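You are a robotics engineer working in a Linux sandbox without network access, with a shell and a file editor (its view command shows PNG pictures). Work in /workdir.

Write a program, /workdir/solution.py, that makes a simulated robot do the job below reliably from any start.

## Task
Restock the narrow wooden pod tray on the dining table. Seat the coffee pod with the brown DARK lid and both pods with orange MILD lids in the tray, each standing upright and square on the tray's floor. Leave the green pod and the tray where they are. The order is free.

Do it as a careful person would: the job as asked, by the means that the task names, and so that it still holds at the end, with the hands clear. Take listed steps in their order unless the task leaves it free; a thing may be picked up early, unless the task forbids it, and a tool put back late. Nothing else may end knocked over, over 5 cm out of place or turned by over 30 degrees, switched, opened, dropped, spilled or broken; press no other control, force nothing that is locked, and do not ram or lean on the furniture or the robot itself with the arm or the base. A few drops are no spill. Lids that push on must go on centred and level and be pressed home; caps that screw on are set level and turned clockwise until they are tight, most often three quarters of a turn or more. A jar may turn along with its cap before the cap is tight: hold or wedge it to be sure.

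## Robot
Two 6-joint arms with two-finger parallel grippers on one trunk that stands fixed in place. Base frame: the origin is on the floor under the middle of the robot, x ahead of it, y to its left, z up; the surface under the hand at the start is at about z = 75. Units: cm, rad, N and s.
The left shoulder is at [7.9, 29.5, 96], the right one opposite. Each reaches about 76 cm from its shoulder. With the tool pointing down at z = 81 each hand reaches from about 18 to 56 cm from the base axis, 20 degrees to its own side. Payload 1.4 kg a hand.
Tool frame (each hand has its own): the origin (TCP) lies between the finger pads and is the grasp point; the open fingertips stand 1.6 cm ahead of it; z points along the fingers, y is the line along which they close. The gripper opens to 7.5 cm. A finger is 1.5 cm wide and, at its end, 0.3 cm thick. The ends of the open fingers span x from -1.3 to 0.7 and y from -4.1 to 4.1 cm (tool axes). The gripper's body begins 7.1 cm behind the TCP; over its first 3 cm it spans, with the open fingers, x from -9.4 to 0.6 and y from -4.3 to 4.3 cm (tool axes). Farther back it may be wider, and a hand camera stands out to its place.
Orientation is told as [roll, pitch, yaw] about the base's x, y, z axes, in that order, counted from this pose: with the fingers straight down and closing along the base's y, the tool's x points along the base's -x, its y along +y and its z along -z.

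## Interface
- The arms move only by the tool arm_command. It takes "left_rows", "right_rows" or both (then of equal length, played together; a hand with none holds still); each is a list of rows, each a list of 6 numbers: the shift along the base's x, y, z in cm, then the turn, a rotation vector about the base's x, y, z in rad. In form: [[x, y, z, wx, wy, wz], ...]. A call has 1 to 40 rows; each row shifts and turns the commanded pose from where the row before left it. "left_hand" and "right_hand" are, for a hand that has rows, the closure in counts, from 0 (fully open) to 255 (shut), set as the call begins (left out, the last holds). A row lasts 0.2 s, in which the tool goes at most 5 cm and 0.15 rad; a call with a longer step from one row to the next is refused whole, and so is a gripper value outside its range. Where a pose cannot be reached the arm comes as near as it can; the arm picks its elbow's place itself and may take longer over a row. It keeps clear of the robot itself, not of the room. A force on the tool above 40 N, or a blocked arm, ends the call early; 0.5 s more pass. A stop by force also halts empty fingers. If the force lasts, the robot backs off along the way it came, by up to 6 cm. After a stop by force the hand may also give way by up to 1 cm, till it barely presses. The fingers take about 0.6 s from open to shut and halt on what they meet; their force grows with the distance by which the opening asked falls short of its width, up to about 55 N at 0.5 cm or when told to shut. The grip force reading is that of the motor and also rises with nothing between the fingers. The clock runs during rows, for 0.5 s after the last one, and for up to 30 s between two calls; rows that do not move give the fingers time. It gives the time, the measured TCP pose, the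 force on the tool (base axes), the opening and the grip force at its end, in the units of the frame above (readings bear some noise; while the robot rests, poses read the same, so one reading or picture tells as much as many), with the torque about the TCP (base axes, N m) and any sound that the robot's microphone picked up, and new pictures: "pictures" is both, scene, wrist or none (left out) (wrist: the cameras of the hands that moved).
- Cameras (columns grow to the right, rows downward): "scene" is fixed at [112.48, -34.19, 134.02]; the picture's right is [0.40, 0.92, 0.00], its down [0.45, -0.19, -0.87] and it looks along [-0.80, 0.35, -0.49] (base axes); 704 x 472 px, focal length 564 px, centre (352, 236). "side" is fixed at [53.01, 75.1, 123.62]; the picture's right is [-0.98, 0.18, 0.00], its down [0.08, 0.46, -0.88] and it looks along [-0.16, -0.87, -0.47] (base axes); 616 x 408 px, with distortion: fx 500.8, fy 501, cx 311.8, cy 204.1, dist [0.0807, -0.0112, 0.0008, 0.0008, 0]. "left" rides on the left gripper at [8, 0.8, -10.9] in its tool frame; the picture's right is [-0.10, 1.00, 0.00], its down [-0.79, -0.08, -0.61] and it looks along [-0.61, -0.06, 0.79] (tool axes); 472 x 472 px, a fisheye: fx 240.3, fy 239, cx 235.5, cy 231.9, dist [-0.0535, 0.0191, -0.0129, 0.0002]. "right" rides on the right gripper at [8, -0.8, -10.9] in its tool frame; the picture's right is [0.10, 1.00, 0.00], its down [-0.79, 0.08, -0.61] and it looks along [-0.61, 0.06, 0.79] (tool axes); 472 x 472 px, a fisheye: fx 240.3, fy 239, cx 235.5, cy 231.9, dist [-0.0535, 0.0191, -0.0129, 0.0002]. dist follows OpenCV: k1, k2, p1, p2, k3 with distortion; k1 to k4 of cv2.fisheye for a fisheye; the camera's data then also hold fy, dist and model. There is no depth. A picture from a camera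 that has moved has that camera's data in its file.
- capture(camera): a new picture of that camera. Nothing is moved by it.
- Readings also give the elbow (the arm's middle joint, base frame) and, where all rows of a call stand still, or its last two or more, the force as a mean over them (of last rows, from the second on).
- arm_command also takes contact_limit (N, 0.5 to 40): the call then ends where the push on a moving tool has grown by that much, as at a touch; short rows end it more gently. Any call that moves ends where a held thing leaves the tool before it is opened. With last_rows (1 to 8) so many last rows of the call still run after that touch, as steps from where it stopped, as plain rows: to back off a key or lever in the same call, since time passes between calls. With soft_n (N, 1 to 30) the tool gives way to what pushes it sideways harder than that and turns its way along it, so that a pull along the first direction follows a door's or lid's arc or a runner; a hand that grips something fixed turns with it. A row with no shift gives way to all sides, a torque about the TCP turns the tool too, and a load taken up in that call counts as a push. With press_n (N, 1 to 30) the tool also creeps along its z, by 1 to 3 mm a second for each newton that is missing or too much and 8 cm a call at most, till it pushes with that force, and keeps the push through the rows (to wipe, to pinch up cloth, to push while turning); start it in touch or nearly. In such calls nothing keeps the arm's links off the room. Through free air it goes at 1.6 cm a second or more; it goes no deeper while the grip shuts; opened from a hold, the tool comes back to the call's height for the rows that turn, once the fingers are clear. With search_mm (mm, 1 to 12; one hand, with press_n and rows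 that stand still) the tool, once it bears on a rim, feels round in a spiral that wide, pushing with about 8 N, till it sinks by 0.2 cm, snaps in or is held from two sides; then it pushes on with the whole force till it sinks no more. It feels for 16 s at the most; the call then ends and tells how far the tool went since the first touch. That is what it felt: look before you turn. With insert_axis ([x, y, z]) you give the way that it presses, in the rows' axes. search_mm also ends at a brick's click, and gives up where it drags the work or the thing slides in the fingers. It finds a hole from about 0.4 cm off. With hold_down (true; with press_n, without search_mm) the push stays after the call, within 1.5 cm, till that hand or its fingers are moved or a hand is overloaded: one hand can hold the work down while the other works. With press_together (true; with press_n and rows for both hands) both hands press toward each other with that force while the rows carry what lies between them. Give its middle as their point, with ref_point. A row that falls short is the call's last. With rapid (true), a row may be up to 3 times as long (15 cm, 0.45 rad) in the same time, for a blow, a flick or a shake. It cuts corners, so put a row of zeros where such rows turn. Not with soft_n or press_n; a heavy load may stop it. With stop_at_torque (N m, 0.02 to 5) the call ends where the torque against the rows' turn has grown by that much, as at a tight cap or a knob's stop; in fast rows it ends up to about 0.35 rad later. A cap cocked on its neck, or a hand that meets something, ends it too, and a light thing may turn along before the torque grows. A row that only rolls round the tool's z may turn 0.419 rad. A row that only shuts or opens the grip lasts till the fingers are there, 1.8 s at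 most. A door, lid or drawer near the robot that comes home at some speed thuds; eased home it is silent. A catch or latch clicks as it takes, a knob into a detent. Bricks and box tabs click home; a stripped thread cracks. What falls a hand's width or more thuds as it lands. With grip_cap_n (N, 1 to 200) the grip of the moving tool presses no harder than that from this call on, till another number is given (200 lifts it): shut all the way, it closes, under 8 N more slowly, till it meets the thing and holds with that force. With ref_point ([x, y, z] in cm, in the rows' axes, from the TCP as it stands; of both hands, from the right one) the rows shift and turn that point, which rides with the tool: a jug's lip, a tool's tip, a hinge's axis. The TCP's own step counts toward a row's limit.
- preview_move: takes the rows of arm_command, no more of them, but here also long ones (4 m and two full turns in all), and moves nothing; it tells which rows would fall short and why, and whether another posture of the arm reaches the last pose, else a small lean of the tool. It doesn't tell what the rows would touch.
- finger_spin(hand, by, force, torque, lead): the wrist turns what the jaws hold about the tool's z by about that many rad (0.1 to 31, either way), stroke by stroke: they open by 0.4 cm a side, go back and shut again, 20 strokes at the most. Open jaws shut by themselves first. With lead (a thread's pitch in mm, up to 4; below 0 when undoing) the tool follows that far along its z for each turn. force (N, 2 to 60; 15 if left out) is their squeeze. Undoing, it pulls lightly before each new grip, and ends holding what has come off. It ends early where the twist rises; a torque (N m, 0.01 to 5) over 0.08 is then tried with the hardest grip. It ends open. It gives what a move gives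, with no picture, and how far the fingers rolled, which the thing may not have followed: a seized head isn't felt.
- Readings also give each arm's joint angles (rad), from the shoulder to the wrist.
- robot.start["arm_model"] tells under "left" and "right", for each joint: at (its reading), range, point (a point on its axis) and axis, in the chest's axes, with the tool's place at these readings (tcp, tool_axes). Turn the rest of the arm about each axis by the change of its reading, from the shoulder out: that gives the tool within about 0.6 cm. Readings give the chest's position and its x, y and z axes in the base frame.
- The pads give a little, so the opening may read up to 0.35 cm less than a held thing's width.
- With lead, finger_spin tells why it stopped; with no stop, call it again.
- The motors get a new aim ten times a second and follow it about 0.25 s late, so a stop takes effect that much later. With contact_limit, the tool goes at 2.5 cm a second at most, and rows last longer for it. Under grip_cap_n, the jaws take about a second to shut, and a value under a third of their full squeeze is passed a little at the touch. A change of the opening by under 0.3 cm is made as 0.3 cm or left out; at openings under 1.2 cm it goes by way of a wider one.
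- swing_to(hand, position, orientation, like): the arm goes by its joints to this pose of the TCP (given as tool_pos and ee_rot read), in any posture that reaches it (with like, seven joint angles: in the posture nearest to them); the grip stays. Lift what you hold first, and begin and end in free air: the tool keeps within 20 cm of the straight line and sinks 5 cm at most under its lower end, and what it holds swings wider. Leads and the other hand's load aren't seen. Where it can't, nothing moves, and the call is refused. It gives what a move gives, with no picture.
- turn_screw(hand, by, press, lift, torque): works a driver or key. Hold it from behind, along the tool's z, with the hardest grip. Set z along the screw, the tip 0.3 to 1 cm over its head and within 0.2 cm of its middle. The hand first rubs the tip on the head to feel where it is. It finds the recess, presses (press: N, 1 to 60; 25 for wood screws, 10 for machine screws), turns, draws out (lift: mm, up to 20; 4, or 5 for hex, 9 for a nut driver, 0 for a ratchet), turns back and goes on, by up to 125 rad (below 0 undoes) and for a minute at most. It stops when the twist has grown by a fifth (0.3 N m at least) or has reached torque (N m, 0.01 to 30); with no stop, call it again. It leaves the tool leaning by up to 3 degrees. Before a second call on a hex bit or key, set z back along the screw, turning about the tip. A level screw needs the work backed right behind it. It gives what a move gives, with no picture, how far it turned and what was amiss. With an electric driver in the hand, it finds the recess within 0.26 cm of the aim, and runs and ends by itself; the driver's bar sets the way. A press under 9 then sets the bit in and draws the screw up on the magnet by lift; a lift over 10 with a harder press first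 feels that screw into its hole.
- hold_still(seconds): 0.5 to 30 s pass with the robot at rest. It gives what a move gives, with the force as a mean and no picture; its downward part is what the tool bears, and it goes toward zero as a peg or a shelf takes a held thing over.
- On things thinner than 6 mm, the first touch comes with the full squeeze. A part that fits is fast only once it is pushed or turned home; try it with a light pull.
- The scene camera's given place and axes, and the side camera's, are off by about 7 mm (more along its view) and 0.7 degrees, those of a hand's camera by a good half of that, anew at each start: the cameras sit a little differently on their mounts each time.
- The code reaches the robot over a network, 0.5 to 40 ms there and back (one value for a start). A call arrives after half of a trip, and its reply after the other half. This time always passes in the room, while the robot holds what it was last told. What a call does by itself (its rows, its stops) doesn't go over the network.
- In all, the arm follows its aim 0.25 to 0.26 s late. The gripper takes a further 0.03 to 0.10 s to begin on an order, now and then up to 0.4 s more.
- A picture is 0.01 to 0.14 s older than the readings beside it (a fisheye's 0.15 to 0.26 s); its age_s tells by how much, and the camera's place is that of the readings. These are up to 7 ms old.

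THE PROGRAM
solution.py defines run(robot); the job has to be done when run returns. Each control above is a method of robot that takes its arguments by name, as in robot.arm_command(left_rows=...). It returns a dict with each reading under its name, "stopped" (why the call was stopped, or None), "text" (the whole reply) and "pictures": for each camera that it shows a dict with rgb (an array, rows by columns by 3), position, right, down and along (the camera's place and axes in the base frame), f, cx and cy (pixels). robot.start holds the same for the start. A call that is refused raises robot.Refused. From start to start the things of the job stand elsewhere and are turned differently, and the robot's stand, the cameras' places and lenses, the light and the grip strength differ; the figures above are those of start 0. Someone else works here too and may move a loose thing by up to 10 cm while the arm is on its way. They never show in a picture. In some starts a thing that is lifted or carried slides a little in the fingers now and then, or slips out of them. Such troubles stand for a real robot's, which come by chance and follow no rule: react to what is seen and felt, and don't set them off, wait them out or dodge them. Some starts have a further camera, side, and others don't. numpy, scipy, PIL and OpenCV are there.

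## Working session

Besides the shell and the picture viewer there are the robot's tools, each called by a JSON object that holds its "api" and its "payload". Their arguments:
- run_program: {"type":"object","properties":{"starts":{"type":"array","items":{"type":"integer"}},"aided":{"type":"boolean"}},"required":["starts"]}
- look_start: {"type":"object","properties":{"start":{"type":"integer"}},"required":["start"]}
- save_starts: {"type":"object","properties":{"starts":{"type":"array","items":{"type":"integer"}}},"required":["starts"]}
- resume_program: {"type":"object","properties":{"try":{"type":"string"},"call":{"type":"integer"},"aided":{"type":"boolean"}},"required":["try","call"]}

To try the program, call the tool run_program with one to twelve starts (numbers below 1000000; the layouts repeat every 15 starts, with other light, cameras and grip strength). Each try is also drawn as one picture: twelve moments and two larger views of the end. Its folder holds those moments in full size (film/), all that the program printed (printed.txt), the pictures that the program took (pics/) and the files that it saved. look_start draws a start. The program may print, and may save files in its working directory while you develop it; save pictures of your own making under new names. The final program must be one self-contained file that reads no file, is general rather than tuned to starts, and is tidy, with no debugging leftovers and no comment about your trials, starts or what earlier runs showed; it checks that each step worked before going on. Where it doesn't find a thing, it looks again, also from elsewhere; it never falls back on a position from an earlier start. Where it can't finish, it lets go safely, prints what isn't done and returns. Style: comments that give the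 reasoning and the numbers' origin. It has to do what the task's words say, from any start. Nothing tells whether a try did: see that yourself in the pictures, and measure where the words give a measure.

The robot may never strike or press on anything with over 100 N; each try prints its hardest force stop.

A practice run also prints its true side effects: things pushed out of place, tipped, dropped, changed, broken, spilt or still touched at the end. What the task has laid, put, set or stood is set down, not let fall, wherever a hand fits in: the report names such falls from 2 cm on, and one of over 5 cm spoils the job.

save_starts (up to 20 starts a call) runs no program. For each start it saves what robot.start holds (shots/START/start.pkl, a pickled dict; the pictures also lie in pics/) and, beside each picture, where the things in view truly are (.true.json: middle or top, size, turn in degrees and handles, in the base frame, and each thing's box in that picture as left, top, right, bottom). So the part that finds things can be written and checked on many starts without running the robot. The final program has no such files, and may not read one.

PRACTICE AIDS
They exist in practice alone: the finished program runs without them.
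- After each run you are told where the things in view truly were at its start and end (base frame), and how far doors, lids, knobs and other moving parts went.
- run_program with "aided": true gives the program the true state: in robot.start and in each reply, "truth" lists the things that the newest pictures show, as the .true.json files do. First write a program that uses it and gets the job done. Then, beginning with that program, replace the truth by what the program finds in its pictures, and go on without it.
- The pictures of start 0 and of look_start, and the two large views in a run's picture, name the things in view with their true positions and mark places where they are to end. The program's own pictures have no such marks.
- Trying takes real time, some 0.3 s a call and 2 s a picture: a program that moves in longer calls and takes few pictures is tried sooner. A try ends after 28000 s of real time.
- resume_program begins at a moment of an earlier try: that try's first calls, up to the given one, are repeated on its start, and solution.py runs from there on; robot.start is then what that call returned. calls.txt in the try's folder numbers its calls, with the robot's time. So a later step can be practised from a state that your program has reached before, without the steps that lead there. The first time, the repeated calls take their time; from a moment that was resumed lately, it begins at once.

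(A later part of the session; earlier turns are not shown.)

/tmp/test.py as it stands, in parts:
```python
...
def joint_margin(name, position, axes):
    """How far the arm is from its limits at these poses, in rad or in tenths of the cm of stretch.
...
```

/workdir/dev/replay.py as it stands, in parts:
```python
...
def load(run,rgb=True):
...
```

```bash
cd /workdir; cat dev/parts/60_job.py
```

```text
# -------------------------------------------------------------------- the job

# Further places for a hand's camera (x, y, z, yaw, tilt; mirrored on the right).
LOOKOUTS = ((42.0, 14.0, 98.0, -0.5, 0.1), (34.0, 22.0, 98.0, 0.0, -0.1), (48.0, 36.0, 98.0, -0.9, 0.1))
# A descent halts at these heights, and goes to each only if it is no farther off
# sideways than this. Fingertips pass a rim, and a foot the tray's wall, at about
# 2 cm, with 1.4 and 1.3 cm to spare; the way down takes up the error as well.
LEVELS = ((9.0, np.inf), (6.0, 2.0), (3.2, 1.5), (1.4, 0.9), (0.0, 0.7))


def descend(hand, pose, way_left, sideways, deeper):
    """Steer the hand down to a place, by way_left(): the shift still to go, as seen now.

    It may end off by so much sideways, and by so much too deep.
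    """
    lag = np.zeros(3)
    for halts in range(14):
        way = way_left()
        height, off = -way[2], np.hypot(way[0], way[1])
        # Friction makes the last millimetres a matter of luck, so don't insist for ever.
        ease = 0.05 * max(halts - 6, 0)
        if -deeper - ease < height < 0.35 + ease and off < sideways + ease:
            return
        # Go down about half of the height at a time: a stretched arm may overshoot by 2 cm.
        level = min([z for z, allowed in LEVELS if off < allowed and z > 0.45 * height - 1.2], default=LEVELS[0][0])
        aim = hand.position + way + level * UP
        hand.go(aim, *pose, 0.5 + level / 4)
        # Below the lids, more lag than friction gives means that the hand bears on something.
        lag = lag + aim - hand.position if level < POD_HEIGHT else np.zeros(3)
        if lag[2] < -3.2 or np.hypot(lag[0], lag[1]) > 1.8:
            hand.shift(-lag, 1.0)
            raise Setback(f"the {hand.name} hand met something on its way down")
    raise Setback(f"the {hand.name} hand did not settle at its place")


def touch_down(hand, way_left):
    """Lower the held pod till it stands, then take the push off, lest the hand sink as it opens."""
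    push = 0.0
    while push < 3.2:
        before = hand.position[2]
        hand.shift(-0.45 * UP, 0.25)
        sunk = before - hand.position[2]
        push += 0.45 - sunk
        # A hand that stalls may only be taking up friction, so the view has to agree.
        # On the tray's wall, the pod would be 1.5 cm too high.
        way = way_left()
        if way[2] > 2.0:
            break
        if sunk < 0.2 and -way[2] < (0.45 if push < 1.5 else 1.0):
            hand.shift(max(push, 0.1) * UP, 0.5)
            return way
    hand.shift(max(push, 0.1) * UP, 0.5)
    raise Setback("the pod did not come to stand")


class Job:
    def __init__(self, robot):
        self.robot = robot
        self.hands = {name: Hand(robot, name) for name in SIDE}
        self.scene = Scene(None, [])
        self.bareness = np.zeros((len(SPOTS), 1))
        self.seats = []         # where pods were set down, from the tray's middle
        self.upset = False      # a pod may have fallen over
        self.setbacks = 0       # in a row
        self.failures = []      # the hand, its place, yaw and tilt at each setback

    def wanted(self):
        """How many pods of each colour there are, other than in a hand."""
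        return {**WANTED, "warm": WANTED["warm"] - sum(hand.load is not None for hand in self.hands.values())}

    def seated(self):
        """The pods that stand in the tray where a hand has set one down. One that fell in is set anew."""
        tray = self.scene.tray
        return [pod for pod in self.scene.coloured("warm")
                if tray is not None and tray.holds(pod.origin) and not pod.fallen()
                and any(apart(pod.origin, tray.origin + seat) < 2.5 for seat in self.seats)]

    def loose(self):
        return [pod for pod in self.scene.coloured("warm") if pod not in self.seated()]

    def planner(self):
        bare = self.bareness.min(1) > 2         # the vote of one fair view
        return Planner(self.scene, self.loose(), SPOTS[bare], self.failures)

    def survey(self):
        """Map the table anew. Where something is missing, clear the view and look from elsewhere.

        Gives True if it came to looking from everywhere.
        """
        def fixed_views():
            return [View(self.robot.capture(camera=name)["pictures"][name])
                    for name in ("scene", "side") if name in self.robot.start["pictures"]]

        def rounds():
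            hands = list(self.hands.values())
            yield fixed_views() + [hand.view() for hand in hands]
            moved = [hand for hand in hands if not hand.parked]
            for hand in moved:
                hand.park()
            if moved:
                yield fixed_views() + [hand.view() for hand in moved]
            for hand in hands:
                for lookout in LOOKOUTS:
                    hand.visit(*lookout)
                    # A parked arm may have stood in a fixed camera's way.
                    yield [hand.view()] + (fixed_views() if lookout is LOOKOUTS[0] else [])
                hand.park()

        scenes, count = [], self.wanted()["warm"]
        thorough = self.upset or self.setbacks > 1
        for done, views in enumerate(rounds()):
            scenes += [look(view) for view in views]
            self.bareness = self.bareness + sum(map(bareness, views))
            self.scene = merge(scenes, self.wanted())
            # The green pod only has to be avoided, so it is not sought for long.
            if (not thorough and self.scene.tray is not None and len(self.scene.coloured("warm")) == count
                    and (self.scene.coloured("green") or done >= 3)):
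                return False
        # A fixed camera counts once: with its picture that shows the most.
        scenes.sort(key=lambda scene: -scene.view.hidden.sum())
        best = {tuple(scene.view.origin): scene for scene in scenes}
        self.scene = with_fallen(self.scene, list(best.values()), count)
        self.upset = any(pod.fallen() for pod in self.scene.pods)
        return True

    def refresh(self, view):
        """Bring the map up to date from one close view, and give what that view shows."""
        seen = look(view, self.scene)
        for thing in self.scene.pods + ([self.scene.tray] if self.scene.tray is not None else []):
            thing.weight = 2.0      # less than any clear sighting, more than a far or grazing one
        self.scene = merge([seen, self.scene], self.wanted())
        return seen

    def approach(self, move):
        """Bring the hand over the pod. Gives the move, the view and the pod as they prove from there."""
        hand = self.hands[move.name]
        for other in self.hands.values():
            if other is not hand:
                other.park()
        hand.rise()
        for _ in range(3):
            hand.go(grip_place(move.pod, tool_axes(*move.grip)) + HOVER * UP, *move.grip, 4.0)
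            view = hand.view()
            pod = self.refresh(view).nearest(move.pod, 4.5)
            mapped = pod and self.scene.nearest(pod, 3.0)
            if mapped not in self.loose():
                raise Setback("the pod is not where it was")
            earlier, move = move, self.planner().next_move(mapped, [hand.name])
            if move is None:
                raise Setback("seen from close by, the pod cannot be taken this way")
            if np.abs(np.subtract(move.grip, earlier.grip)).max() < 0.3:
                return move, view, pod
        raise Setback("the looks at the pod do not agree")

    def pick(self, move):
        move, view, pod = self.approach(move)
        hand = self.hands[move.name]
        pod = WholePod(pod.origin, "warm", pod.axes, pod.doubt)

        def unknown(view):
            hidden, eye = view.fingers.copy(), view.eye()
            for other in self.scene.pods:
                if other is not move.pod and apart(other.middle(), eye) < apart(pod.middle(), eye):
                    view.hide(other.corners(0.2), hidden)
            return hidden

        tracker = Tracker(view, pod, (pod.doubt > 0) * [0.4, 0.4, 0.02, 0.01, 0.01, 0.03], unknown(view))

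        def way_left():
            before, view = pod.origin, hand.view()
            view.fix = tracker.view.fix
            tracker.update(view, unknown(view))
            # Without its lid in sight, a good part of a pod's outline is too faint to find.
            if pod.belied(0.35 if pod.fallen() else 0.5) or apart(pod.origin, before) > 2.0:
                raise Setback("the pod has moved")
            position, axes = view.corrected(hand.position, hand.axes)
            return grip_place(pod, axes) - position

        descend(hand, move.grip, way_left, sideways=0.35, deeper=0.3)
        # The fingers centre the pod between them.
        position, axes = tracker.view.corrected(hand.position, hand.axes)
        load = Pod((pod.origin - position) @ axes * [1, 0, 1], "warm", axes.T @ pod.axes)
        hand.fix, hand.taken_at = tracker.view.fix, (hand.position + hand.axes @ load.origin, *move.grip)
        self.scene.pods.remove(move.pod)
        hand.grip()
        if not hand.grips_pod():
            self.upset = True
            raise Setback("the grip missed the pod")
        hand.load = load

    def plan_put(self, hand, view):
        """The move that sets down the held pod."""
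        pod, planner = hand.carried(view), self.planner()
        planner.held[pod] = hold_of(pod, hand.yaw, hand.tilt)
        move = planner.next_move(pod, [hand.name])
        if move is None:
            raise Setback("there is no place in reach for the held pod")
        return move

    def carry(self, hand):
        """Bring the held pod near its place. Gives the move, and what the hand sees there.

        The tray may have been moved and the pod may have slid, so the place is
        chosen again after each look, till a look bears the last choice out.
        """
        view = hand.view()
        hand.held_pod(view)
        move = self.plan_put(hand, view)
        for misses in range(4):
            # A hand that leans far looks past the place under it, so it stands back to look.
            back = 14 * max(move.put[1] - 0.35, 0) + 3 * misses
            stand = grip_place(move.goal, tool_axes(*move.put)) - back * heading(move.put[0])
            hand.go(np.r_[stand[:2], hand.clear_z()], *move.put, 2.5)
            view = hand.view()
            view.hide(hand.held_pod(view).corners(0.4))
            seen = self.refresh(view)
            earlier, move = move, self.plan_put(hand, view)
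            if (apart(move.goal.origin, earlier.goal.origin) < 3.5 and (seen.tray is not None or not move.seats)
                    and np.abs(np.subtract(move.put, earlier.put)).max() < 0.3):
                return move, seen
        self.survey()
        raise Setback("the place for the pod is not in sight")

    def put(self, hand):
        move, seen = self.carry(hand)
        tray = seen.tray

        def unknown(view):
            for other in self.scene.pods:
                view.hide(other.corners(0.5))
            return view.hidden

        if move.seats:
            # The place is kept in the tray's own frame, on its middle line.
            slot = np.array([(move.goal.origin - self.scene.tray.origin) @ tray.axes[:, 0], 0, TRAY_FLOOR])
            tray.doubt[:2] = 1.0
            tracker = Tracker(seen.view, tray, (0.15, 0.15, 0, 0, 0, 0.01), unknown(seen.view))

        def way_left():
            view = hand.view()
            view.fix = view.expected = tracker.view.fix if move.seats else seen.view.fix
            view.hide(hand.held_pod(view).corners(0.4))
            if move.seats:
                tracker.update(view, unknown(view))
                if tray.belied(0.5):
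                    raise Setback("the tray has moved")
            pod = hand.carried(view)
            way = tray.world(slot) - pod.foot() if move.seats else grip_place(move.goal, hand.axes) - hand.position
            return np.r_[way[:2], move.goal.bottom() - pod.bottom()]

        # Sideways corrections end just above the floor, where they drag nothing.
        descend(hand, move.put, lambda: way_left() + 0.6 * UP, sideways=0.45, deeper=0.9)
        way = touch_down(hand, way_left)
        if np.hypot(way[0], way[1]) > 1.1:      # the foot has 1.35 cm to the wall
            raise Setback("the pod came down off its place")
        self.upset |= move.goal.fallen()
        if move.seats:
            self.seats.append(move.goal.origin - self.scene.tray.origin)
        # The view's heights are good to about 0.2 cm.
        hand.release(TABLE_Z + TRAY_SIZE[2] + 0.2 - hand.tips_z(tracker.view) if move.seats else 0.0)

    def put_back(self, hand):
        """Set the held pod down where and as it was taken."""
        place, *pose = hand.taken_at
        position = place - tool_axes(*pose) @ hand.load.origin
        hand.go(np.r_[position[:2], hand.clear_z()], *pose, 2.5)
        descend(hand, pose, lambda: position - hand.position, sideways=0.8, deeper=0.5)
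        hand.release()

    def clear_hands(self):
        """Empty hands open, and all go up into free air."""
        for hand in self.hands.values():
            if hand.load is not None and not hand.grips_pod():
                hand.load, self.upset = None, True
            if hand.load is None and hand.width < RELEASE_WIDTH - 0.3:
                hand.release()
            hand.rise()
            if hand.load is None and hand.width < OPEN_WIDTH - 0.3:
                hand.set_opening(OPEN_WIDTH)

    def step(self, giving_up):
        """Do what is next. Gives False when there is nothing more that can be done."""
        self.clear_hands()
        for hand in self.hands.values():
            if hand.load is not None:
                # After three tries, a new grip is likelier to help than a fourth.
                (self.put_back if giving_up or self.setbacks > 2 else self.put)(hand)
                return True
        searched = self.survey()
        move = None if giving_up else self.planner().next_move()
        if move is not None:
            self.pick(move)
            return True
        # The last word is with a look from clear hands, and with a full search if a pod is left.
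        busy = [hand for hand in self.hands.values() if not hand.parked]
        for hand in busy:
            hand.park()
        self.upset = not searched and len(self.seated()) < WANTED["warm"]
        return bool(busy) or self.upset

    def run(self):
        for hand in self.hands.values():
            hand.park()
        # The job takes eight steps if all goes well; a fallen pod adds up to seven.
        giving_up = False
        for count in range(32):
            giving_up |= count >= 27 or self.setbacks > 7
            try:
                if not self.step(giving_up):
                    break
                self.setbacks = 0
            except (Setback, self.robot.Refused) as setback:
                print("Setback:", setback)
                self.setbacks += 1
                self.failures += [(hand.name, hand.position, hand.yaw, hand.tilt)
                                  for hand in self.hands.values() if not hand.parked]
        self.report()

    def report(self):
        seated = len(self.seated())
        if seated == WANTED["warm"]:
            print("Done: all three pods stand in the tray.")
            return
        print("Not done: the tray was not found." if self.scene.tray is None else
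              f"Not done: {seated} of the three pods were seen standing in the tray.")
        for pod in self.loose():
            x, y, _ = pod.middle()
            print(f"A pod that is not seated {'lies' if pod.fallen() else 'stands'} at x = {x:.0f}, y = {y:.0f}.")


def run(robot):
    Job(robot).run()
```

```bash
cd /workdir; cat runs/019_start107/printed.txt | cut -c1-250 | head -60; echo; cat runs/019_start113/printed.txt | cut -c1-250| head -50; cat dev/lg.py; cat dev/debug.py
```

```text
Setback: the pod has moved
dropped 1 [([15.5, 22.9, 2.0], 82)]
Setback: the pod slipped out
Setback: the left arm was stopped (stopped in row 2 (left hand): the force on the tool passed its limit at 40 N (the readings are from after the stop); the commanded pose is now the measured one)
Setback: the left arm was stopped (stopped in row 2 (left hand): the force on the tool passed its limit at 40 N (the readings are from after the stop); the commanded pose is now the measured one)
Setback: the left arm was stopped (stopped in row 3 (left hand): the force on the tool passed its limit at 40 N (the readings are from after the stop); the commanded pose is now the measured one)
Setback: the left arm was stopped (stopped in row 3 (left hand): the force on the tool passed its limit at 40 N (the readings are from after the stop); the commanded pose is now the measured one)
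Setback: the left arm was stopped (stopped in row 3 (left hand): the force on the tool passed its limit at 40 N (the readings are from after the stop); the commanded pose is now the measured one)
Setback: the left arm was stopped (stopped in row 2 (left hand): the force on the tool passed its limit at 40 N (the readings are from after the stop); the commanded pose is now the measured one)
Setback: the left arm was stopped (stopped in row 3 (left hand): the force on the tool passed its limit at 40 N (the readings are from after the stop); the commanded pose is now the measured one)
Setback: the left arm was stopped (stopped in row 3 (left hand): the force on the tool passed its limit at 40 N (the readings are from after the stop); the commanded pose is now the measured one)
Setback: the left arm was stopped (stopped in row 3 (left hand): the force on the tool passed its limit at 40 N (the readings are from after the stop); the commanded pose is now the measured one)
Setback: the left arm was stopped (stopped in row 3 (left hand): the force on the tool passed its limit at 40 N (the readings are from after the stop); the commanded pose is now the measured one)
Setback: the left arm was stopped (stopped in row 3 (left hand): the force on the tool passed its limit at 40 N (the readings are from after the stop); the commanded pose is now the measured one)
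Setback: the left arm was stopped (stopped in row 3 (left hand): the force on the tool passed its limit at 40 N (the readings are from after the stop); the commanded pose is now the measured one)
Setback: the left arm was stopped (stopped in row 3 (left hand): the force on the tool passed its limit at 40 N (the readings are from after the stop); the commanded pose is now the measured one)
Setback: the left arm was stopped (stopped in row 3 (left hand): the force on the tool passed its limit at 40 N (the readings are from after the stop); the commanded pose is now the measured one)
Setback: the left arm was stopped (stopped in row 3 (left hand): the force on the tool passed its limit at 40 N (the readings are from after the stop); the commanded pose is now the measured one)
Setback: the left arm was stopped (stopped in row 3 (left hand): the force on the tool passed its limit at 40 N (the readings are from after the stop); the commanded pose is now the measured one)
Setback: the left arm was stopped (stopped in row 3 (left hand): the force on the tool passed its limit at 40 N (the readings are from after the stop); the commanded pose is now the measured one)
Setback: the left arm was stopped (stopped in row 3 (left hand): the force on the tool passed its limit at 40 N (the readings are from after the stop); the commanded pose is now the measured one)
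Setback: the left arm was stopped (stopped in row 4 (left hand): the force on the tool passed its limit at 40 N (the readings are from after the stop); the commanded pose is now the measured one)
Setback: the left arm was stopped (stopped in row 3 (left hand): the force on the tool passed its limit at 40 N (the readings are from after the stop); the commanded pose is now the measured one)
Setback: the left arm was stopped (stopped in row 4 (left hand): the force on the tool passed its limit at 40 N (the readings are from after the stop); the commanded pose is now the measured one)
Setback: the left arm was stopped (stopped in row 3 (left hand): the force on the tool passed its limit at 40 N (the readings are from after the stop); the commanded pose is now the measured one)
Setback: the left arm was stopped (stopped in row 3 (left hand): the force on the tool passed its limit at 40 N (the readings are from after the stop); the commanded pose is now the measured one)
Setback: the left arm was stopped (stopped in row 3 (left hand): the force on the tool passed its limit at 40 N (the readings are from after the stop); the commanded pose is now the measured one)
Setback: the left arm was stopped (stopped in row 3 (left hand): the force on the tool passed its limit at 40 N (the readings are from after the stop); the commanded pose is now the measured one)
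Setback: the left arm was stopped (stopped in row 3 (left hand): the force on the tool passed its limit at 40 N (the readings are from after the stop); the commanded pose is now the measured one)
Not done: 1 of the three pods were seen standing in the tray.
A pod that is not seated stands at x = 45, y = -20.

dropped 1 [([-10.3, 18.7, 2.3], 180)]
Setback: the pod slipped out
Setback: the right arm was stopped (stopped in row 4 (right hand): the force on the tool passed its limit at 40 N (the readings are from after the stop); the commanded pose is now the measured one)
Setback: the right arm was stopped (stopped in row 3 (right hand): the force on the tool passed its limit at 40 N (the readings are from after the stop); the commanded pose is now the measured one)
Setback: the right arm was stopped (stopped in row 3 (right hand): the force on the tool passed its limit at 40 N (the readings are from after the stop); the commanded pose is now the measured one)
Setback: the right arm was stopped (stopped in row 3 (right hand): the force on the tool passed its limit at 40 N (the readings are from after the stop); the commanded pose is now the measured one)
Setback: the right arm was stopped (stopped in row 2 (right hand): the force on the tool passed its limit at 40 N (the readings are from after the stop); the commanded pose is now the measured one)
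Setback: the right arm was stopped (stopped in row 3 (right hand): the force on the tool passed its limit at 40 N (the readings are from after the stop); the commanded pose is now the measured one)
Setback: the right arm was stopped (stopped in row 3 (right hand): the force on the tool passed its limit at 40 N (the readings are from after the stop); the commanded pose is now the measured one)
Setback: the right arm was stopped (stopped in row 3 (right hand): the force on the tool passed its limit at 40 N (the readings are from after the stop); the commanded pose is now the measured one)
Setback: the right arm was stopped (stopped in row 3 (right hand): the force on the tool passed its limit at 40 N (the readings are from after the stop); the commanded pose is now the measured one)
Setback: the right arm was stopped (stopped in row 3 (right hand): the force on the tool passed its limit at 40 N (the readings are from after the stop); the commanded pose is now the measured one)
Setback: the right arm was stopped (stopped in row 3 (right hand): the force on the tool passed its limit at 40 N (the readings are from after the stop); the commanded pose is now the measured one)
Setback: the right arm was stopped (stopped in row 3 (right hand): the force on the tool passed its limit at 40 N (the readings are from after the stop); the commanded pose is now the measured one)
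Setback: the right arm was stopped (stopped in row 3 (right hand): the force on the tool passed its limit at 40 N (the readings are from after the stop); the commanded pose is now the measured one)
Setback: the right arm was stopped (stopped in row 3 (right hand): the force on the tool passed its limit at 40 N (the readings are from after the stop); the commanded pose is now the measured one)
Setback: the right arm was stopped (stopped in row 3 (right hand): the force on the tool passed its limit at 40 N (the readings are from after the stop); the commanded pose is now the measured one)
Setback: the right arm was stopped (stopped in row 3 (right hand): the force on the tool passed its limit at 40 N (the readings are from after the stop); the commanded pose is now the measured one)
Setback: the right arm was stopped (stopped in row 3 (right hand): the force on the tool passed its limit at 40 N (the readings are from after the stop); the commanded pose is now the measured one)
Setback: the right arm was stopped (stopped in row 2 (right hand): the force on the tool passed its limit at 40 N (the readings are from after the stop); the commanded pose is now the measured one)
Setback: the right arm was stopped (stopped in row 2 (right hand): the force on the tool passed its limit at 40 N (the readings are from after the stop); the commanded pose is now the measured one)
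Setback: the right arm was stopped (stopped in row 3 (right hand): the force on the tool passed its limit at 40 N (the readings are from after the stop); the commanded pose is now the measured one)
Setback: the right arm was stopped (stopped in row 2 (right hand): the force on the tool passed its limit at 40 N (the readings are from after the stop); the commanded pose is now the measured one)
Setback: the right arm was stopped (stopped in row 3 (right hand): the force on the tool passed its limit at 40 N (the readings are from after the stop); the commanded pose is now the measured one)
Setback: the right arm was stopped (stopped in row 2 (right hand): the force on the tool passed its limit at 40 N (the readings are from after the stop); the commanded pose is now the measured one)
Setback: the right arm was stopped (stopped in row 3 (right hand): the force on the tool passed its limit at 40 N (the readings are from after the stop); the commanded pose is now the measured one)
Setback: the right arm was stopped (stopped in row 3 (right hand): the force on the tool passed its limit at 40 N (the readings are from after the stop); the commanded pose is now the measured one)
Setback: the right arm was stopped (stopped in row 2 (right hand): the force on the tool passed its limit at 40 N (the readings are from after the stop); the commanded pose is now the measured one)
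Setback: the right arm was stopped (stopped in row 3 (right hand): the force on the tool passed its limit at 40 N (the readings are from after the stop); the commanded pose is now the measured one)
Setback: the right arm was stopped (stopped in row 2 (right hand): the force on the tool passed its limit at 40 N (the readings are from after the stop); the commanded pose is now the measured one)
Not done: 1 of the three pods were seen standing in the tray.
A pod that is not seated lies at x = 58, y = -24.
A pod that is not seated stands at x = 61, y = 22.
import sys,pickle,numpy as np
np.set_printoptions(precision=1,suppress=True,linewidth=200)
from scipy.spatial.transform import Rotation as R
run,lo,hi=sys.argv[1],int(sys.argv[2]),int(sys.argv[3]);L=pickle.load(open(run+'/log.pkl','rb'));print(len(L));old=None
for i,(n,k,r) in enumerate(L):
    if not lo<=i<=hi: continue
    if n=='arm_command':
        h='left' if 'left_rows' in k else 'right';A=R.from_euler('xyz',r[h+'_ee_rot']).as_matrix()@np.diag([-1,1,-1]);yaw=np.arctan2(-A[0,1],A[1,1]);t=np.arctan2(A[:2,2]@[np.cos(yaw),np.sin(yaw)],-A[2,2])
        print(i,h[0],'cmd',np.sum(k[h+'_rows'],0)[:3],'at',np.array(r[h+'_tool_pos']),np.degrees([yaw,t]).round(),'w',r[h+'_gripper_width'],k.get(h+'_hand',''),r['stopped'] or '')
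    if n=='capture' and 'truth' in r:
        T=[(t['name'][:4],t['centre'],t['tilt']) for t in r['truth'] if 'coffee' in t['name'] and (t['tilt']>3 or t['centre'][2]>78)]
        if T and T!=old: print(i,'     ',k['camera'],*T);old=T


# ---- development log
import pickle as _pickle, traceback as _tb
class _Recorder:
    def __init__(s,robot):
        s._r=robot;s.start=robot.start;s.Refused=robot.Refused;extra=[]
        if 'left' not in s.start.get('pictures',{}) or 'right' not in s.start['pictures']:
            pics={}
            for c in ('scene','side','left','right'):
                r=robot.capture(camera=c);pics.update(r['pictures']);extra.append(c)
            s.start={**s.start,**r,'pictures':pics}
        s.log=[('start',{'extra':extra,'own':bool(robot.start.get('pictures'))},s._strip(s.start))]
    def _strip(s,r): return {k:({c:{a:b for a,b in v[c].items() if a!='rgb'} for c in v} if k=='pictures' else v) for k,v in r.items()}
    def __getattr__(s,n):
        def call(**kw):
            try: r=getattr(s._r,n)(**kw)
            except s.Refused as e:
                s.log.append((n,kw,{'refused':str(e)}));raise
            s.log.append((n,kw,s._strip(r)));return r
        return call
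_run=run
def run(robot):
    rec=_Recorder(robot)
    try: _run(rec)
    finally: _pickle.dump(rec.log,open('log.pkl','wb'))
```

```bash
cd /workdir; python3 dev/lg.py runs/019_start107 0 1000 | cut -c1-150 | awk 'NR>40' | head -90
```

```text
94 l cmd [0.  0.  9.5] at [61.   6.8 88.4] [-22.  34.] w 4.4  
97       left ('mild', [61.7, 18.7, 77.0], 82)
98 l cmd [0. 0. 0.] at [61.   6.6 89.2] [-23.  35.] w 6.17 44 
99 l cmd [0. 0. 0.] at [61.   6.6 89.2] [-22.  35.] w 7.47 0 
107 l cmd [-28.   31.4   8.8] at [33.2 38.  97.7] [-17.  11.] w 7.47  
112 l cmd [  8.8 -24.    0.3] at [41.9 14.1 98.2] [-29.   6.] w 7.47  
117 l cmd [-7.9  7.9 -0.2] at [34.2 21.9 97.6] [-0. -6.] w 7.47  
120 l cmd [13.8 14.1  0.4] at [48.7 36.1 98.5] [-51.   8.] w 7.47  
123 l cmd [-15.7   1.9  -0.5] at [32.1 38.  97.6] [-18.   9.] w 7.47  
124 r cmd [ 8.9 24.  -0.3] at [ 41.9 -14.   98.3] [29.  7.] w 7.5  
129 r cmd [-7.9 -8.  -0.3] at [ 34.2 -21.9  97.7] [ 1. -6.] w 7.5  
132 r cmd [ 13.8 -14.1   0.3] at [ 47.8 -36.   98.5] [51.  6.] w 7.5  
135 r cmd [-14.8  -2.   -0.5] at [ 33.2 -38.1  97.6] [18. 11.] w 7.5  
136 l cmd [ 29.2 -18.5  -9.9] at [61.1 19.8 87.2] [114. -27.] w 7.47  
140 l cmd [-0.5  0.1 -5.4] at [60.7 19.5 82.7] [105. -35.] w 7.47  
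143 l cmd [-0.1  0.4 -2.7] at [60.7 20.  80.3] [105. -35.] w 7.47  
146 l cmd [-0.1 -0.3 -1.6] at [60.6 19.8 78.9] [105. -35.] w 7.47  
149 l cmd [0. 0. 0.] at [60.4 19.8 78.2] [105. -35.] w 4.5 255 
150 l cmd [ 0.   0.  11.1] at [60.  19.7 88.1] [105. -35.] w 4.5  
152       left ('mild', [61.1, 18.6, 86.7], 82)
153 l cmd [ -8.  -20.7   0.2] at [63.3 18.7 90.1] [ 97. -32.] w 4.5  
154 l cmd [-0. -0.  0.] at [62.5 18.8 85.8] [ 97. -31.] w 4.5  stopped in row 2 (left hand): the force on the tool passed its limit at 40 N (the readi
155 l cmd [0.  0.  3.6] at [61.3 18.9 84.4] [ 97. -30.] w 4.5  stopped in row 2 (left hand): the force on the tool passed its limit at 40 N (the readi
156 l cmd [0.  0.  4.9] at [61.9 18.9 85.4] [ 97. -31.] w 4.5  stopped in row 3 (left hand): the force on the tool passed its limit at 40 N (the readi
157 l cmd [0.  0.  3.9] at [61.  19.  83.4] [ 97. -30.] w 4.5  stopped in row 3 (left hand): the force on the tool passed its limit at 40 N (the readi
158 l cmd [0. 0. 6.] at [61.4 19.  85.4] [ 97. -30.] w 4.5  stopped in row 3 (left hand): the force on the tool passed its limit at 40 N (the readings
159 l cmd [0. 0. 4.] at [61.8 19.  85.5] [ 97. -30.] w 4.5  stopped in row 2 (left hand): the force on the tool passed its limit at 40 N (the readings
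160 l cmd [0.  0.  3.8] at [61.4 19.  84.4] [ 97. -29.] w 4.5  stopped in row 3 (left hand): the force on the tool passed its limit at 40 N (the readi
161 l cmd [0. 0. 5.] at [62.2 19.1 85.8] [ 97. -30.] w 4.45  stopped in row 3 (left hand): the force on the tool passed its limit at 40 N (the reading
162 l cmd [0.  0.  3.5] at [62.1 19.2 86. ] [ 97. -29.] w 4.45  stopped in row 3 (left hand): the force on the tool passed its limit at 40 N (the read
163 l cmd [0.  0.  3.3] at [62.2 19.2 86.1] [ 97. -29.] w 4.45  stopped in row 3 (left hand): the force on the tool passed its limit at 40 N (the read
164 l cmd [0.  0.  3.2] at [61.6 19.3 84.7] [ 97. -29.] w 4.45  stopped in row 3 (left hand): the force on the tool passed its limit at 40 N (the read
165 l cmd [0.  0.  4.7] at [62.4 19.4 86.4] [ 97. -29.] w 4.45  stopped in row 3 (left hand): the force on the tool passed its limit at 40 N (the read
166 l cmd [0.  0.  2.9] at [61.7 19.4 85.9] [ 97. -29.] w 4.45  stopped in row 3 (left hand): the force on the tool passed its limit at 40 N (the read
167 l cmd [0.  0.  3.5] at [62.  19.3 85.5] [ 97. -29.] w 4.45  stopped in row 3 (left hand): the force on the tool passed its limit at 40 N (the read
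168 l cmd [0.  0.  3.8] at [61.9 19.3 85.3] [ 97. -29.] w 4.45  stopped in row 3 (left hand): the force on the tool passed its limit at 40 N (the read
169 l cmd [0. 0. 4.] at [61.9 19.4 85.1] [ 97. -29.] w 4.45  stopped in row 3 (left hand): the force on the tool passed its limit at 40 N (the reading
170 l cmd [0.  0.  4.2] at [61.8 19.5 84.5] [ 97. -28.] w 4.45  stopped in row 3 (left hand): the force on the tool passed its limit at 40 N (the read
171 l cmd [0.  0.  4.9] at [61.3 19.5 83.7] [ 97. -28.] w 4.45  stopped in row 3 (left hand): the force on the tool passed its limit at 40 N (the read
172 l cmd [0.  0.  5.6] at [62.2 19.6 86.6] [ 97. -28.] w 4.45  stopped in row 4 (left hand): the force on the tool passed its limit at 40 N (the read
173 l cmd [0.  0.  2.7] at [61.4 19.5 85. ] [ 97. -28.] w 4.45  stopped in row 3 (left hand): the force on the tool passed its limit at 40 N (the read
174 l cmd [0.  0.  4.4] at [62.  19.6 86.7] [ 97. -28.] w 4.45  stopped in row 4 (left hand): the force on the tool passed its limit at 40 N (the read
175 l cmd [0.  0.  2.7] at [62.2 19.7 86.2] [ 97. -28.] w 4.45  stopped in row 3 (left hand): the force on the tool passed its limit at 40 N (the read
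176 l cmd [0.  0.  3.2] at [62.3 19.7 85.9] [ 97. -27.] w 4.45  stopped in row 3 (left hand): the force on the tool passed its limit at 40 N (the read
177 l cmd [0.  0.  3.4] at [61.9 19.7 85.3] [ 97. -27.] w 4.45  stopped in row 3 (left hand): the force on the tool passed its limit at 40 N (the read
178 l cmd [0. 0. 4.] at [61.9 19.9 84.7] [ 97. -27.] w 4.45  stopped in row 3 (left hand): the force on the tool passed its limit at 40 N (the reading
179 l cmd [0.  0.  4.7] at [62.  19.9 84.9] [ 97. -26.] w 4.45  stopped in row 3 (left hand): the force on the tool passed its limit at 40 N (the read
```

```bash
cd /workdir; python3 dev/lg.py runs/019_start113 0 1000 | cut -c1-150 | tail -70 | head -50; ls runs/019_start113 runs/019_start113/film
```

```text
32 l cmd [-10.5   4.2  -0.5] at [39.7  2.6 87.3] [-38.  35.] w 4.38  
34       left ('mild', [39.4, 2.6, 86.5], 4)
35       left ('mild', [39.3, 2.6, 86.5], 4)
36 l cmd [ 5.6 -3.8  0.8] at [45.1 -1.4 88.8] [-37.  36.] w 4.38  
38       left ('mild', [44.6, -1.7, 88.0], 3)
39 l cmd [-0.   0.4 -6.4] at [45.2 -1.  82.3] [-37.  34.] w 4.38  
41       left ('mild', [44.7, -1.2, 81.5], 5)
42 l cmd [-0.  -0.1 -1.7] at [45.4 -1.2 81. ] [-37.  35.] w 4.38  
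44       left ('mild', [44.9, -1.3, 80.3], 4)
45 l cmd [-0.2  0.  -1.8] at [45.3 -1.2 79.3] [-38.  35.] w 4.38  
47       left ('mild', [44.9, -1.3, 78.5], 4)
48 l cmd [ 0.   0.  -0.5] at [45.3 -1.2 78.8] [-38.  35.] w 4.38  
50       left ('mild', [44.9, -1.3, 78.1], 4)
51 l cmd [ 0.   0.  -0.5] at [45.4 -1.3 78.7] [-38.  36.] w 4.38  
53       left ('mild', [45.0, -1.4, 77.9], 4)
54 l cmd [0.  0.  0.3] at [45.4 -1.3 78.7] [-38.  36.] w 4.38  
55 l cmd [0. 0. 0.] at [45.4 -1.3 78.7] [-38.  36.] w 6.18 44 
56 l cmd [0.  0.  9.4] at [45.  -0.9 86.5] [-38.  34.] w 6.18  
57 l cmd [0. 0. 0.] at [45.  -0.9 86.5] [-38.  34.] w 7.49 0 
63 l cmd [-12.   38.9  11.5] at [33.1 37.7 98.8] [-17.  12.] w 7.49  
64 r cmd [22.7 15.8 -9. ] at [ 55.4 -22.4  89.1] [ 8. 35.] w 7.49  
68 r cmd [-0.   0.4 -6.4] at [ 56.  -21.8  83.4] [ 8. 36.] w 7.49  
71 r cmd [-0.7 -0.2 -2.4] at [ 55.3 -21.9  81. ] [ 7. 35.] w 7.49  
74 r cmd [-0.1 -0.1 -1.5] at [ 55.  -22.1  79.4] [ 7. 34.] w 7.49  
77 r cmd [0. 0. 0.] at [ 55.1 -22.   79.3] [ 7. 35.] w 4.42 255 
78 r cmd [0.  0.  9.7] at [ 54.6 -22.2  87.4] [ 7. 33.] w 4.42  
81       right ('dark', [56.7, -24.2, 77.3], 180)
82 r cmd [0. 0. 0.] at [ 55.  -22.   88.9] [ 8. 35.] w 6.14 44 
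83 r cmd [0. 0. 0.] at [ 55.  -21.9  88.8] [ 8. 35.] w 7.46 0 
91 r cmd [-22.  -16.1   9.2] at [ 33.  -38.   97.5] [17. 11.] w 7.46  
96 l cmd [  8.8 -23.8  -0.9] at [42.  14.1 98. ] [-29.   6.] w 7.49  
101 l cmd [-8.   7.9  0. ] at [34.2 21.9 97.8] [-0. -6.] w 7.49  
104 l cmd [13.8 14.2  0.2] at [47.6 35.9 98.4] [-51.   6.] w 7.49  
108 l cmd [-14.7   2.1  -0.4] at [33.2 38.1 97.8] [-18.  11.] w 7.49  
109 r cmd [ 9.  24.   0.5] at [ 41.8 -14.2  98.3] [29.  6.] w 7.46  
114 r cmd [-7.8 -7.8 -0.3] at [ 34.3 -21.9  97.6] [ 1. -7.] w 7.46  
117 r cmd [ 13.8 -14.1   0.4] at [ 49.  -36.1  98.4] [51.  8.] w 7.46  
120 r cmd [-16.   -1.9  -0.4] at [ 32.  -37.9  97.7] [18.  9.] w 7.46  
121 r cmd [ 24.7  14.3 -10.4] at [ 56.2 -23.8  87.6] [-22.  46.] w 7.46  
124 r cmd [ 0.9 -0.1  0.2] at [ 60.  -23.3  88.8] [-53.  15.] w 7.46  
131 r cmd [-1.6 -0.5 -0.6] at [ 58.6 -23.4  81.5] [-54.  11.] w 7.46  stopped in row 4 (right hand): the force on the tool passed its limit at 40 N (t
132 r cmd [0.  0.  7.5] at [ 59.9 -23.2  84.6] [-54.  14.] w 7.46  stopped in row 3 (right hand): the force on the tool passed its limit at 40 N (the 
133 r cmd [0.  0.  4.4] at [ 59.  -23.2  82.9] [-54.  12.] w 7.46  stopped in row 3 (right hand): the force on the tool passed its limit at 40 N (the 
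134 r cmd [0.  0.  6.1] at [ 59.6 -23.1  84.1] [-54.  13.] w 7.46  stopped in row 3 (right hand): the force on the tool passed its limit at 40 N (the 
135 r cmd [0.  0.  4.9] at [ 59.6 -23.1  83.3] [-54.  13.] w 7.46  stopped in row 2 (right hand): the force on the tool passed its limit at 40 N (the 
136 r cmd [0.  0.  5.7] at [ 59.6 -23.1  83.8] [-54.  13.] w 7.46  stopped in row 3 (right hand): the force on the tool passed its limit at 40 N (the 
137 r cmd [0.  0.  5.2] at [ 59.2 -23.1  83.2] [-54.  12.] w 7.46  stopped in row 3 (right hand): the force on the tool passed its limit at 40 N (the 
138 r cmd [0.  0.  5.8] at [ 59.  -23.3  83. ] [-54.  12.] w 7.46  stopped in row 3 (right hand): the force on the tool passed its limit at 40 N (the 
139 r cmd [0. 0. 6.] at [ 59.6 -23.2  84.9] [-54.  13.] w 7.46  stopped in row 3 (right hand): the force on the tool passed its limit at 40 N (the rea
140 r cmd [0.  0.  4.1] at [ 59.6 -23.2  84.3] [-54.  13.] w 7.46  stopped in row 3 (right hand): the force on the tool passed its limit at 40 N (the 
runs/019_start113:
calls.txt
film
film.png
log.pkl
pics
printed.txt
solution.py

runs/019_start113/film:
00_0s.png
01_22s.png
02_42s.png
03_60s.png
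04_74s.png
05_93s.png
06_114s.png
07_128s.png
08_145s.png
09_164s.png
10_271s.png
11_305s.png
```

```bash
cd /workdir; cat > dev/lj.py <<'E'
import sys,pickle,numpy as np
np.set_printoptions(precision=2,suppress=True,linewidth=220)
sys.path.insert(0,'dev');import sol_018 as S
from scipy.spatial.transform import Rotation as R
run,lo,hi,h=sys.argv[1],int(sys.argv[2]),int(sys.argv[3]),sys.argv[4];L=pickle.load(open(run+'/log.pkl','rb'))
for i,(n,k,r) in enumerate(L):
    if not lo<=i<=hi or n=='capture': continue
    A=R.from_euler('xyz',r[h+'_ee_rot']).as_matrix()@np.diag([-1,1,-1]);p=np.array(r[h+'_tool_pos'])
    print(i,n[:4],np.sum(k[h+'_rows'],0) if h+'_rows' in k else '',len(k.get(h+'_rows',[])),'at',p,'q',np.array(r[h+'_joint angles']),'F',r[h+'_force'],'m %.2f'%S.joint_margin(h,p,A), 'STOP' if r['stopped'] else '')
    if len(sys.argv)>5 and n=='arm_command': print('     ',r['text'][:400].replace('\n',' | '))
E
python3 dev/lj.py runs/019_start107 135 158 left; echo; python3 dev/lj.py runs/019_start113 120 135 right
```

```text
135 arm_  0 at [32.11 38.04 97.63] q [-0.29  0.05  0.    1.77  1.22  1.45 -0.58] F [2.0, 0.3, 1.9] m 0.31 
136 arm_ [ 29.17 -18.48  -9.93  -0.35   0.35   2.27] 35 at [61.09 19.77 87.2 ] q [-0.01  0.96  0.    1.    0.95  1.14  2.03] F [7.1, 0.7, 0.1] m 0.02 
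137 hold  0 at [61.09 19.77 87.2 ] q [-0.01  0.96  0.    1.01  0.95  1.14  2.03] F [6.0, 1.1, -0.4] m 0.02 
140 arm_ [-0.55  0.15 -5.44 -0.13 -0.03 -0.16] 8 at [60.71 19.49 82.65] q [-0.04  1.11  0.    0.98  0.89  0.98  1.84] F [-7.5, -2.0, 0.0] m 0.21 
141 hold  0 at [60.71 19.5  82.65] q [-0.04  1.11  0.    0.98  0.89  0.98  1.84] F [-7.1, -1.5, 0.0] m 0.21 
143 arm_ [-0.1   0.44 -2.66 -0.    0.01 -0.  ] 6 at [60.66 19.98 80.27] q [-0.05  1.16  0.    0.97  0.86  0.97  1.82] F [-0.8, -0.8, 1.1] m 0.23 
144 hold  0 at [60.66 19.99 80.26] q [-0.05  1.16  0.    0.97  0.86  0.97  1.82] F [-1.0, -0.3, 1.5] m 0.22 
146 arm_ [-0.09 -0.26 -1.61  0.    0.01 -0.  ] 7 at [60.63 19.83 78.91] q [-0.05  1.18  0.    0.98  0.82  0.97  1.82] F [0.5, 0.4, 1.0] m 0.22 
147 hold  0 at [60.62 19.83 78.9 ] q [-0.05  1.18  0.    0.98  0.82  0.97  1.82] F [-0.6, 0.6, 1.6] m 0.22 
149 arm_ [0. 0. 0. 0. 0. 0.] 3 at [60.44 19.8  78.23] q [-0.05  1.2   0.    0.97  0.83  0.97  1.83] F [4.7, 1.8, 0.3] m 0.22 
150 arm_ [ 0.    0.   11.13  0.    0.    0.  ] 7 at [60.04 19.71 88.11] q [-0.05  1.07  0.    0.83  1.13  0.97  1.83] F [-0.9, -0.6, -2.4] m 0.22 
151 hold  0 at [60.05 19.71 88.12] q [-0.05  1.07  0.    0.83  1.13  0.97  1.83] F [-0.5, -0.4, -1.5] m 0.22 
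153 arm_ [ -8.03 -20.75   0.24   0.6   -0.91  -2.48] 40 at [63.34 18.72 90.07] q [-0.02  1.27  0.    0.35  1.28  1.04  1.68] F [-12.1, -1.2, -3.8] m 0.01 
154 arm_ [-0.01 -0.03  0.   -0.   -0.   -0.  ] 2 at [62.48 18.77 85.76] q [-0.02  1.28  0.    0.47  1.22  1.04  1.68] F [-1.3, -0.7, -4.3] m 0.03 STOP
155 arm_ [0.  0.  3.6 0.  0.  0. ] 3 at [61.31 18.85 84.43] q [-0.02  1.3   0.    0.48  1.26  1.05  1.69] F [7.2, 0.3, 0.3] m 0.04 STOP
156 arm_ [0.   0.   4.93 0.   0.   0.  ] 4 at [61.88 18.94 85.43] q [-0.02  1.29  0.    0.46  1.25  1.05  1.68] F [2.8, -0.1, -1.6] m 0.03 STOP
157 arm_ [0.   0.   3.93 0.   0.   0.  ] 3 at [60.98 18.98 83.41] q [-0.02  1.31  0.    0.5   1.26  1.05  1.69] F [12.3, 0.4, -4.4] m 0.04 STOP
158 arm_ [0.   0.   5.95 0.   0.   0.  ] 4 at [61.39 19.04 85.38] q [-0.02  1.28  0.    0.47  1.28  1.06  1.68] F [-4.4, -0.2, -5.0] m 0.03 STOP

120 arm_ [-15.96  -1.92  -0.36   0.06  -0.02  -0.59] 10 at [ 31.99 -37.87  97.71] q [-0.28  0.04  0.    1.78  1.22  1.45 -0.58] F [4.1, -0.7, 1.7] m 0.31 
121 arm_ [ 24.69  14.26 -10.45  -0.07  -0.63  -0.7 ] 15 at [ 56.25 -23.83  87.59] q [0.22 0.53 0.   1.72 0.18 1.98 0.45] F [-4.7, -1.6, 0.5] m 1.12 
122 hold  0 at [ 56.26 -23.82  87.56] q [0.22 0.53 0.   1.72 0.18 1.98 0.45] F [-5.0, -2.6, -0.1] m 1.12 
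124 arm_ [ 0.86 -0.11  0.15  1.2   0.71 -1.32] 30 at [ 60.05 -23.29  88.85] q [0.1  1.19 0.   0.33 1.38 1.74 1.03] F [-7.2, -1.0, -1.4] m 0.01 
125 hold  0 at [ 61.32 -23.12  88.59] q [0.1  1.2  0.   0.33 1.32 1.73 1.03] F [-7.8, -0.8, -2.6] m 0.01 
126 hold  0 at [ 59.55 -23.31  83.9 ] q [0.11 1.24 0.   0.43 1.3  1.74 1.03] F [1.1, 0.1, -3.1] m 0.02 STOP
127 hold  0 at [ 59.59 -23.28  84.64] q [0.11 1.23 0.   0.41 1.32 1.74 1.03] F [7.0, 0.3, -0.6] m 0.02 
128 hold  0 at [ 59.59 -23.29  84.64] q [0.11 1.23 0.   0.41 1.32 1.74 1.03] F [6.6, 0.0, -0.7] m 0.02 
131 arm_ [-1.62 -0.49 -0.61  0.84  0.29 -0.77] 19 at [ 58.56 -23.39  81.49] q [0.1  1.27 0.   0.45 1.3  1.73 1.04] F [-0.5, -0.5, -5.4] m 0.03 STOP
132 arm_ [0.   0.   7.52 0.   0.   0.  ] 5 at [ 59.89 -23.2   84.6 ] q [0.1  1.23 0.   0.42 1.3  1.73 1.04] F [9.7, 1.0, 0.1] m 0.02 STOP
133 arm_ [0.   0.   4.41 0.   0.   0.  ] 4 at [ 59.04 -23.18  82.87] q [0.11 1.25 0.   0.45 1.3  1.73 1.04] F [-11.0, -0.6, -4.4] m 0.03 STOP
134 arm_ [0.   0.   6.14 0.   0.   0.  ] 5 at [ 59.59 -23.13  84.12] q [0.11 1.24 0.   0.42 1.31 1.73 1.04] F [-1.6, -1.5, -2.5] m 0.02 STOP
135 arm_ [0.   0.   4.89 0.   0.   0.  ] 4 at [ 59.58 -23.14  83.29] q [0.11 1.25 0.   0.43 1.29 1.73 1.04] F [7.7, -0.1, -0.2] m 0.03 STOP
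```

```bash
cd /workdir; python3 - <<'E'
import pickle
for run,ii in (('runs/019_start107',(153,154,155)),('runs/019_start113',(124,126,131))):
    L=pickle.load(open(run+'/log.pkl','rb'))
    for i in ii: print(run,i,L[i][2]['text'][:900],'\n')
E
grep -n "" runs/019_start107/calls.txt | sed -n 150,158p | cut -c1-200
```

```text
runs/019_start107 153 clock: 246.3
left_tool_pos: [63.34, 18.72, 90.07]
left_ee_rot: [-0.22, 0.539, 1.571]
left_force: [-12.1, -1.2, -3.8]
left_torque: [0.0, -1.43, 0.06]
left_gripper_width: 4.5
left_gripper_force: 14.2
left_joint angles: [-0.016, 1.267, 0.0, 0.346, 1.283, 1.042, 1.682]
left_elbow: [33.2, 30.41, 103.89]
left hand out of reach, approached as far as the arm can: row 8 (row 8: joint 4 at its end (1 is at the shoulder); short by 0.3 cm and 0.052 rad)
right_tool_pos: [33.11, -38.11, 97.55]
right_ee_rot: [0.007, -0.194, 0.309]
right_force: [1.7, -0.1, 0.0]
right_torque: [0.0, 0.04, 0.05]
right_gripper_width: 7.5
right_gripper_force: 0.0
right_joint angles: [-0.272, 0.035, 0.0, 1.791, 1.159, 1.459, -0.572]
right_elbow: [8.81, -30.79, 122.39]
left joints allow a turn about the tool's z of: [0.0, -0.349]
chest position: [0.0, -0.03, 96.02]
chest axes: [[1.0, 0.0, 0.0], [0.0, 1.0, 0.0], [0.0, 0.0, 1.0] 

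runs/019_start107 154 clock: 247.6
left_tool_pos: [62.48, 18.77, 85.76]
left_ee_rot: [-0.129, 0.537, 1.62]
left_force: [-1.3, -0.7, -4.3]
left_torque: [0.0, -0.05, 0.03]
left_gripper_width: 4.5
left_gripper_force: 13.4
left_joint angles: [-0.016, 1.283, 0.0, 0.469, 1.22, 1.042, 1.684]
left_elbow: [33.3, 30.41, 103.49]
right_tool_pos: [33.11, -38.1, 97.55]
right_ee_rot: [0.007, -0.192, 0.311]
right_force: [0.6, 0.2, -0.1]
right_torque: [0.01, -0.06, 0.0]
right_gripper_width: 7.5
right_gripper_force: 0.0
right_joint angles: [-0.272, 0.035, 0.0, 1.791, 1.159, 1.459, -0.574]
right_elbow: [8.81, -30.79, 122.39]
left joints allow a turn about the tool's z of: [0.0, -0.349]
chest position: [0.0, -0.03, 96.02]
chest axes: [[1.0, 0.0, 0.0], [0.0, 1.0, 0.0], [0.0, 0.0, 1.0]]
stops so far: 1, the hardest at 40 N
stopped in row 2 (left hand): the force on the tool passed its limit at 40 N (the readings are from after the 

runs/019_start107 155 clock: 248.4
left_tool_pos: [61.31, 18.85, 84.43]
left_ee_rot: [-0.05, 0.531, 1.662]
left_force: [7.2, 0.3, 0.3]
left_torque: [0.07, 0.07, 0.03]
left_gripper_width: 4.5
left_gripper_force: 13.9
left_joint angles: [-0.017, 1.299, 0.0, 0.48, 1.262, 1.047, 1.686]
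left_elbow: [33.41, 30.5, 103.1]
left hand out of reach, approached as far as the arm can: row 2 (row 2: the arm can't take that pose from this posture; short by 1.9 cm and 0.0 rad)
right_tool_pos: [33.11, -38.1, 97.55]
right_ee_rot: [0.007, -0.192, 0.311]
right_force: [1.3, 1.2, 0.3]
right_torque: [0.03, 0.04, 0.0]
right_gripper_width: 7.5
right_gripper_force: 0.1
right_joint angles: [-0.271, 0.035, 0.0, 1.791, 1.159, 1.459, -0.574]
right_elbow: [8.81, -30.79, 122.39]
left joints allow a turn about the tool's z of: [0.0, -0.349]
chest position: [0.0, -0.03, 96.02]
chest axes: [[1.0, 0.0, 0.0], [0.0, 1.0, 0.0], [0.0, 0.0, 1.0]]
sto 

runs/019_start113 124 clock: 236.3
left_tool_pos: [33.06, 38.11, 97.73]
left_ee_rot: [-0.009, -0.194, -0.304]
left_force: [1.6, 0.6, 1.2]
left_torque: [0.0, 0.04, -0.02]
left_gripper_width: 7.49
left_gripper_force: 0.0
left_joint angles: [-0.274, 0.033, 0.0, 1.785, 1.166, 1.457, -0.569]
left_elbow: [8.8, 30.79, 122.39]
right_tool_pos: [60.05, -23.29, 88.85]
right_ee_rot: [0.134, -0.266, -0.964]
right_force: [-7.2, -1.0, -1.4]
right_torque: [0.06, -0.94, 0.0]
right_gripper_width: 7.46
right_gripper_force: 0.1
right_joint angles: [0.105, 1.19, 0.0, 0.328, 1.375, 1.735, 1.03]
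right_elbow: [32.41, -27.2, 105.8]
right hand out of reach, approached as far as the arm can: row 14 (row 14: joint 4 at its end (1 is at the shoulder); short by 0.2 cm and 0.105 rad)
right joints allow a turn about the tool's z of: [0.873, 0.0]
chest position: [-0.02, -0.01, 96.02]
chest axes: [[1.0, 0.0, 0.0], [0.0, 1.0, 0.0], [0.0, 0.0,  

runs/019_start113 126 clock: 238.7
left_tool_pos: [33.06, 38.11, 97.73]
left_ee_rot: [-0.009, -0.194, -0.304]
left_force: [0.3, 0.3, 0.8]
left_mean force: [1.1, 0.07, 0.0]
left_torque: [0.02, 0.02, 0.04]
left_gripper_width: 7.49
left_gripper_force: 0.1
left_joint angles: [-0.274, 0.033, 0.0, 1.785, 1.166, 1.459, -0.571]
left_elbow: [8.8, 30.79, 122.39]
right_tool_pos: [59.55, -23.31, 83.9]
right_ee_rot: [0.07, -0.23, -0.948]
right_force: [1.1, 0.1, -3.1]
right_mean force: [-20.47, -2.53, -6.16]
right_torque: [0.04, -0.04, -0.02]
right_gripper_width: 7.46
right_gripper_force: 0.1
right_joint angles: [0.106, 1.236, 0.0, 0.431, 1.299, 1.735, 1.03]
right_elbow: [32.8, -27.19, 104.69]
chest position: [-0.02, -0.01, 96.02]
chest axes: [[1.0, 0.0, -0.0001], [0.0, 1.0, 0.0], [0.0001, 0.0, 1.0]]
stops so far: 1, the hardest at 40 N
stopped (right hand): the force on the tool passed its limit at 40 N (the readings are  

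runs/019_start113 131 clock: 272.5
left_tool_pos: [33.05, 38.12, 97.72]
left_ee_rot: [-0.009, -0.194, -0.304]
left_force: [-1.1, -0.4, -0.7]
left_torque: [0.02, 0.06, 0.01]
left_gripper_width: 7.49
left_gripper_force: 0.0
left_joint angles: [-0.274, 0.033, 0.0, 1.785, 1.166, 1.457, -0.571]
left_elbow: [8.8, 30.79, 122.39]
right_tool_pos: [58.56, -23.39, 81.49]
right_ee_rot: [0.021, -0.196, -0.944]
right_force: [-0.5, -0.5, -5.4]
right_torque: [0.07, 0.05, -0.05]
right_gripper_width: 7.46
right_gripper_force: 0.0
right_joint angles: [0.105, 1.272, 0.0, 0.45, 1.302, 1.73, 1.037]
right_elbow: [33.11, -27.19, 103.8]
right joints allow a turn about the tool's z of: [0.873, -0.175]
chest position: [-0.02, -0.01, 96.02]
chest axes: [[1.0, 0.0, 0.0], [0.0, 1.0, 0.0], [0.0, 0.0, 1.0]]
stops so far: 2, the hardest at 40 N
stopped in row 4 (right hand): the force on the tool passed its limit at 40 N (the readings are fr 

150:150 233.7 s hold_still
151:151 233.8 s capture
152:152 235.7 s arm_command
153:153 236.7 s hold_still
154:154 236.8 s capture
155:155 239.9 s arm_command
156:156 241.8 s arm_command
157:157 242.8 s hold_still
158:158 242.9 s capture
```

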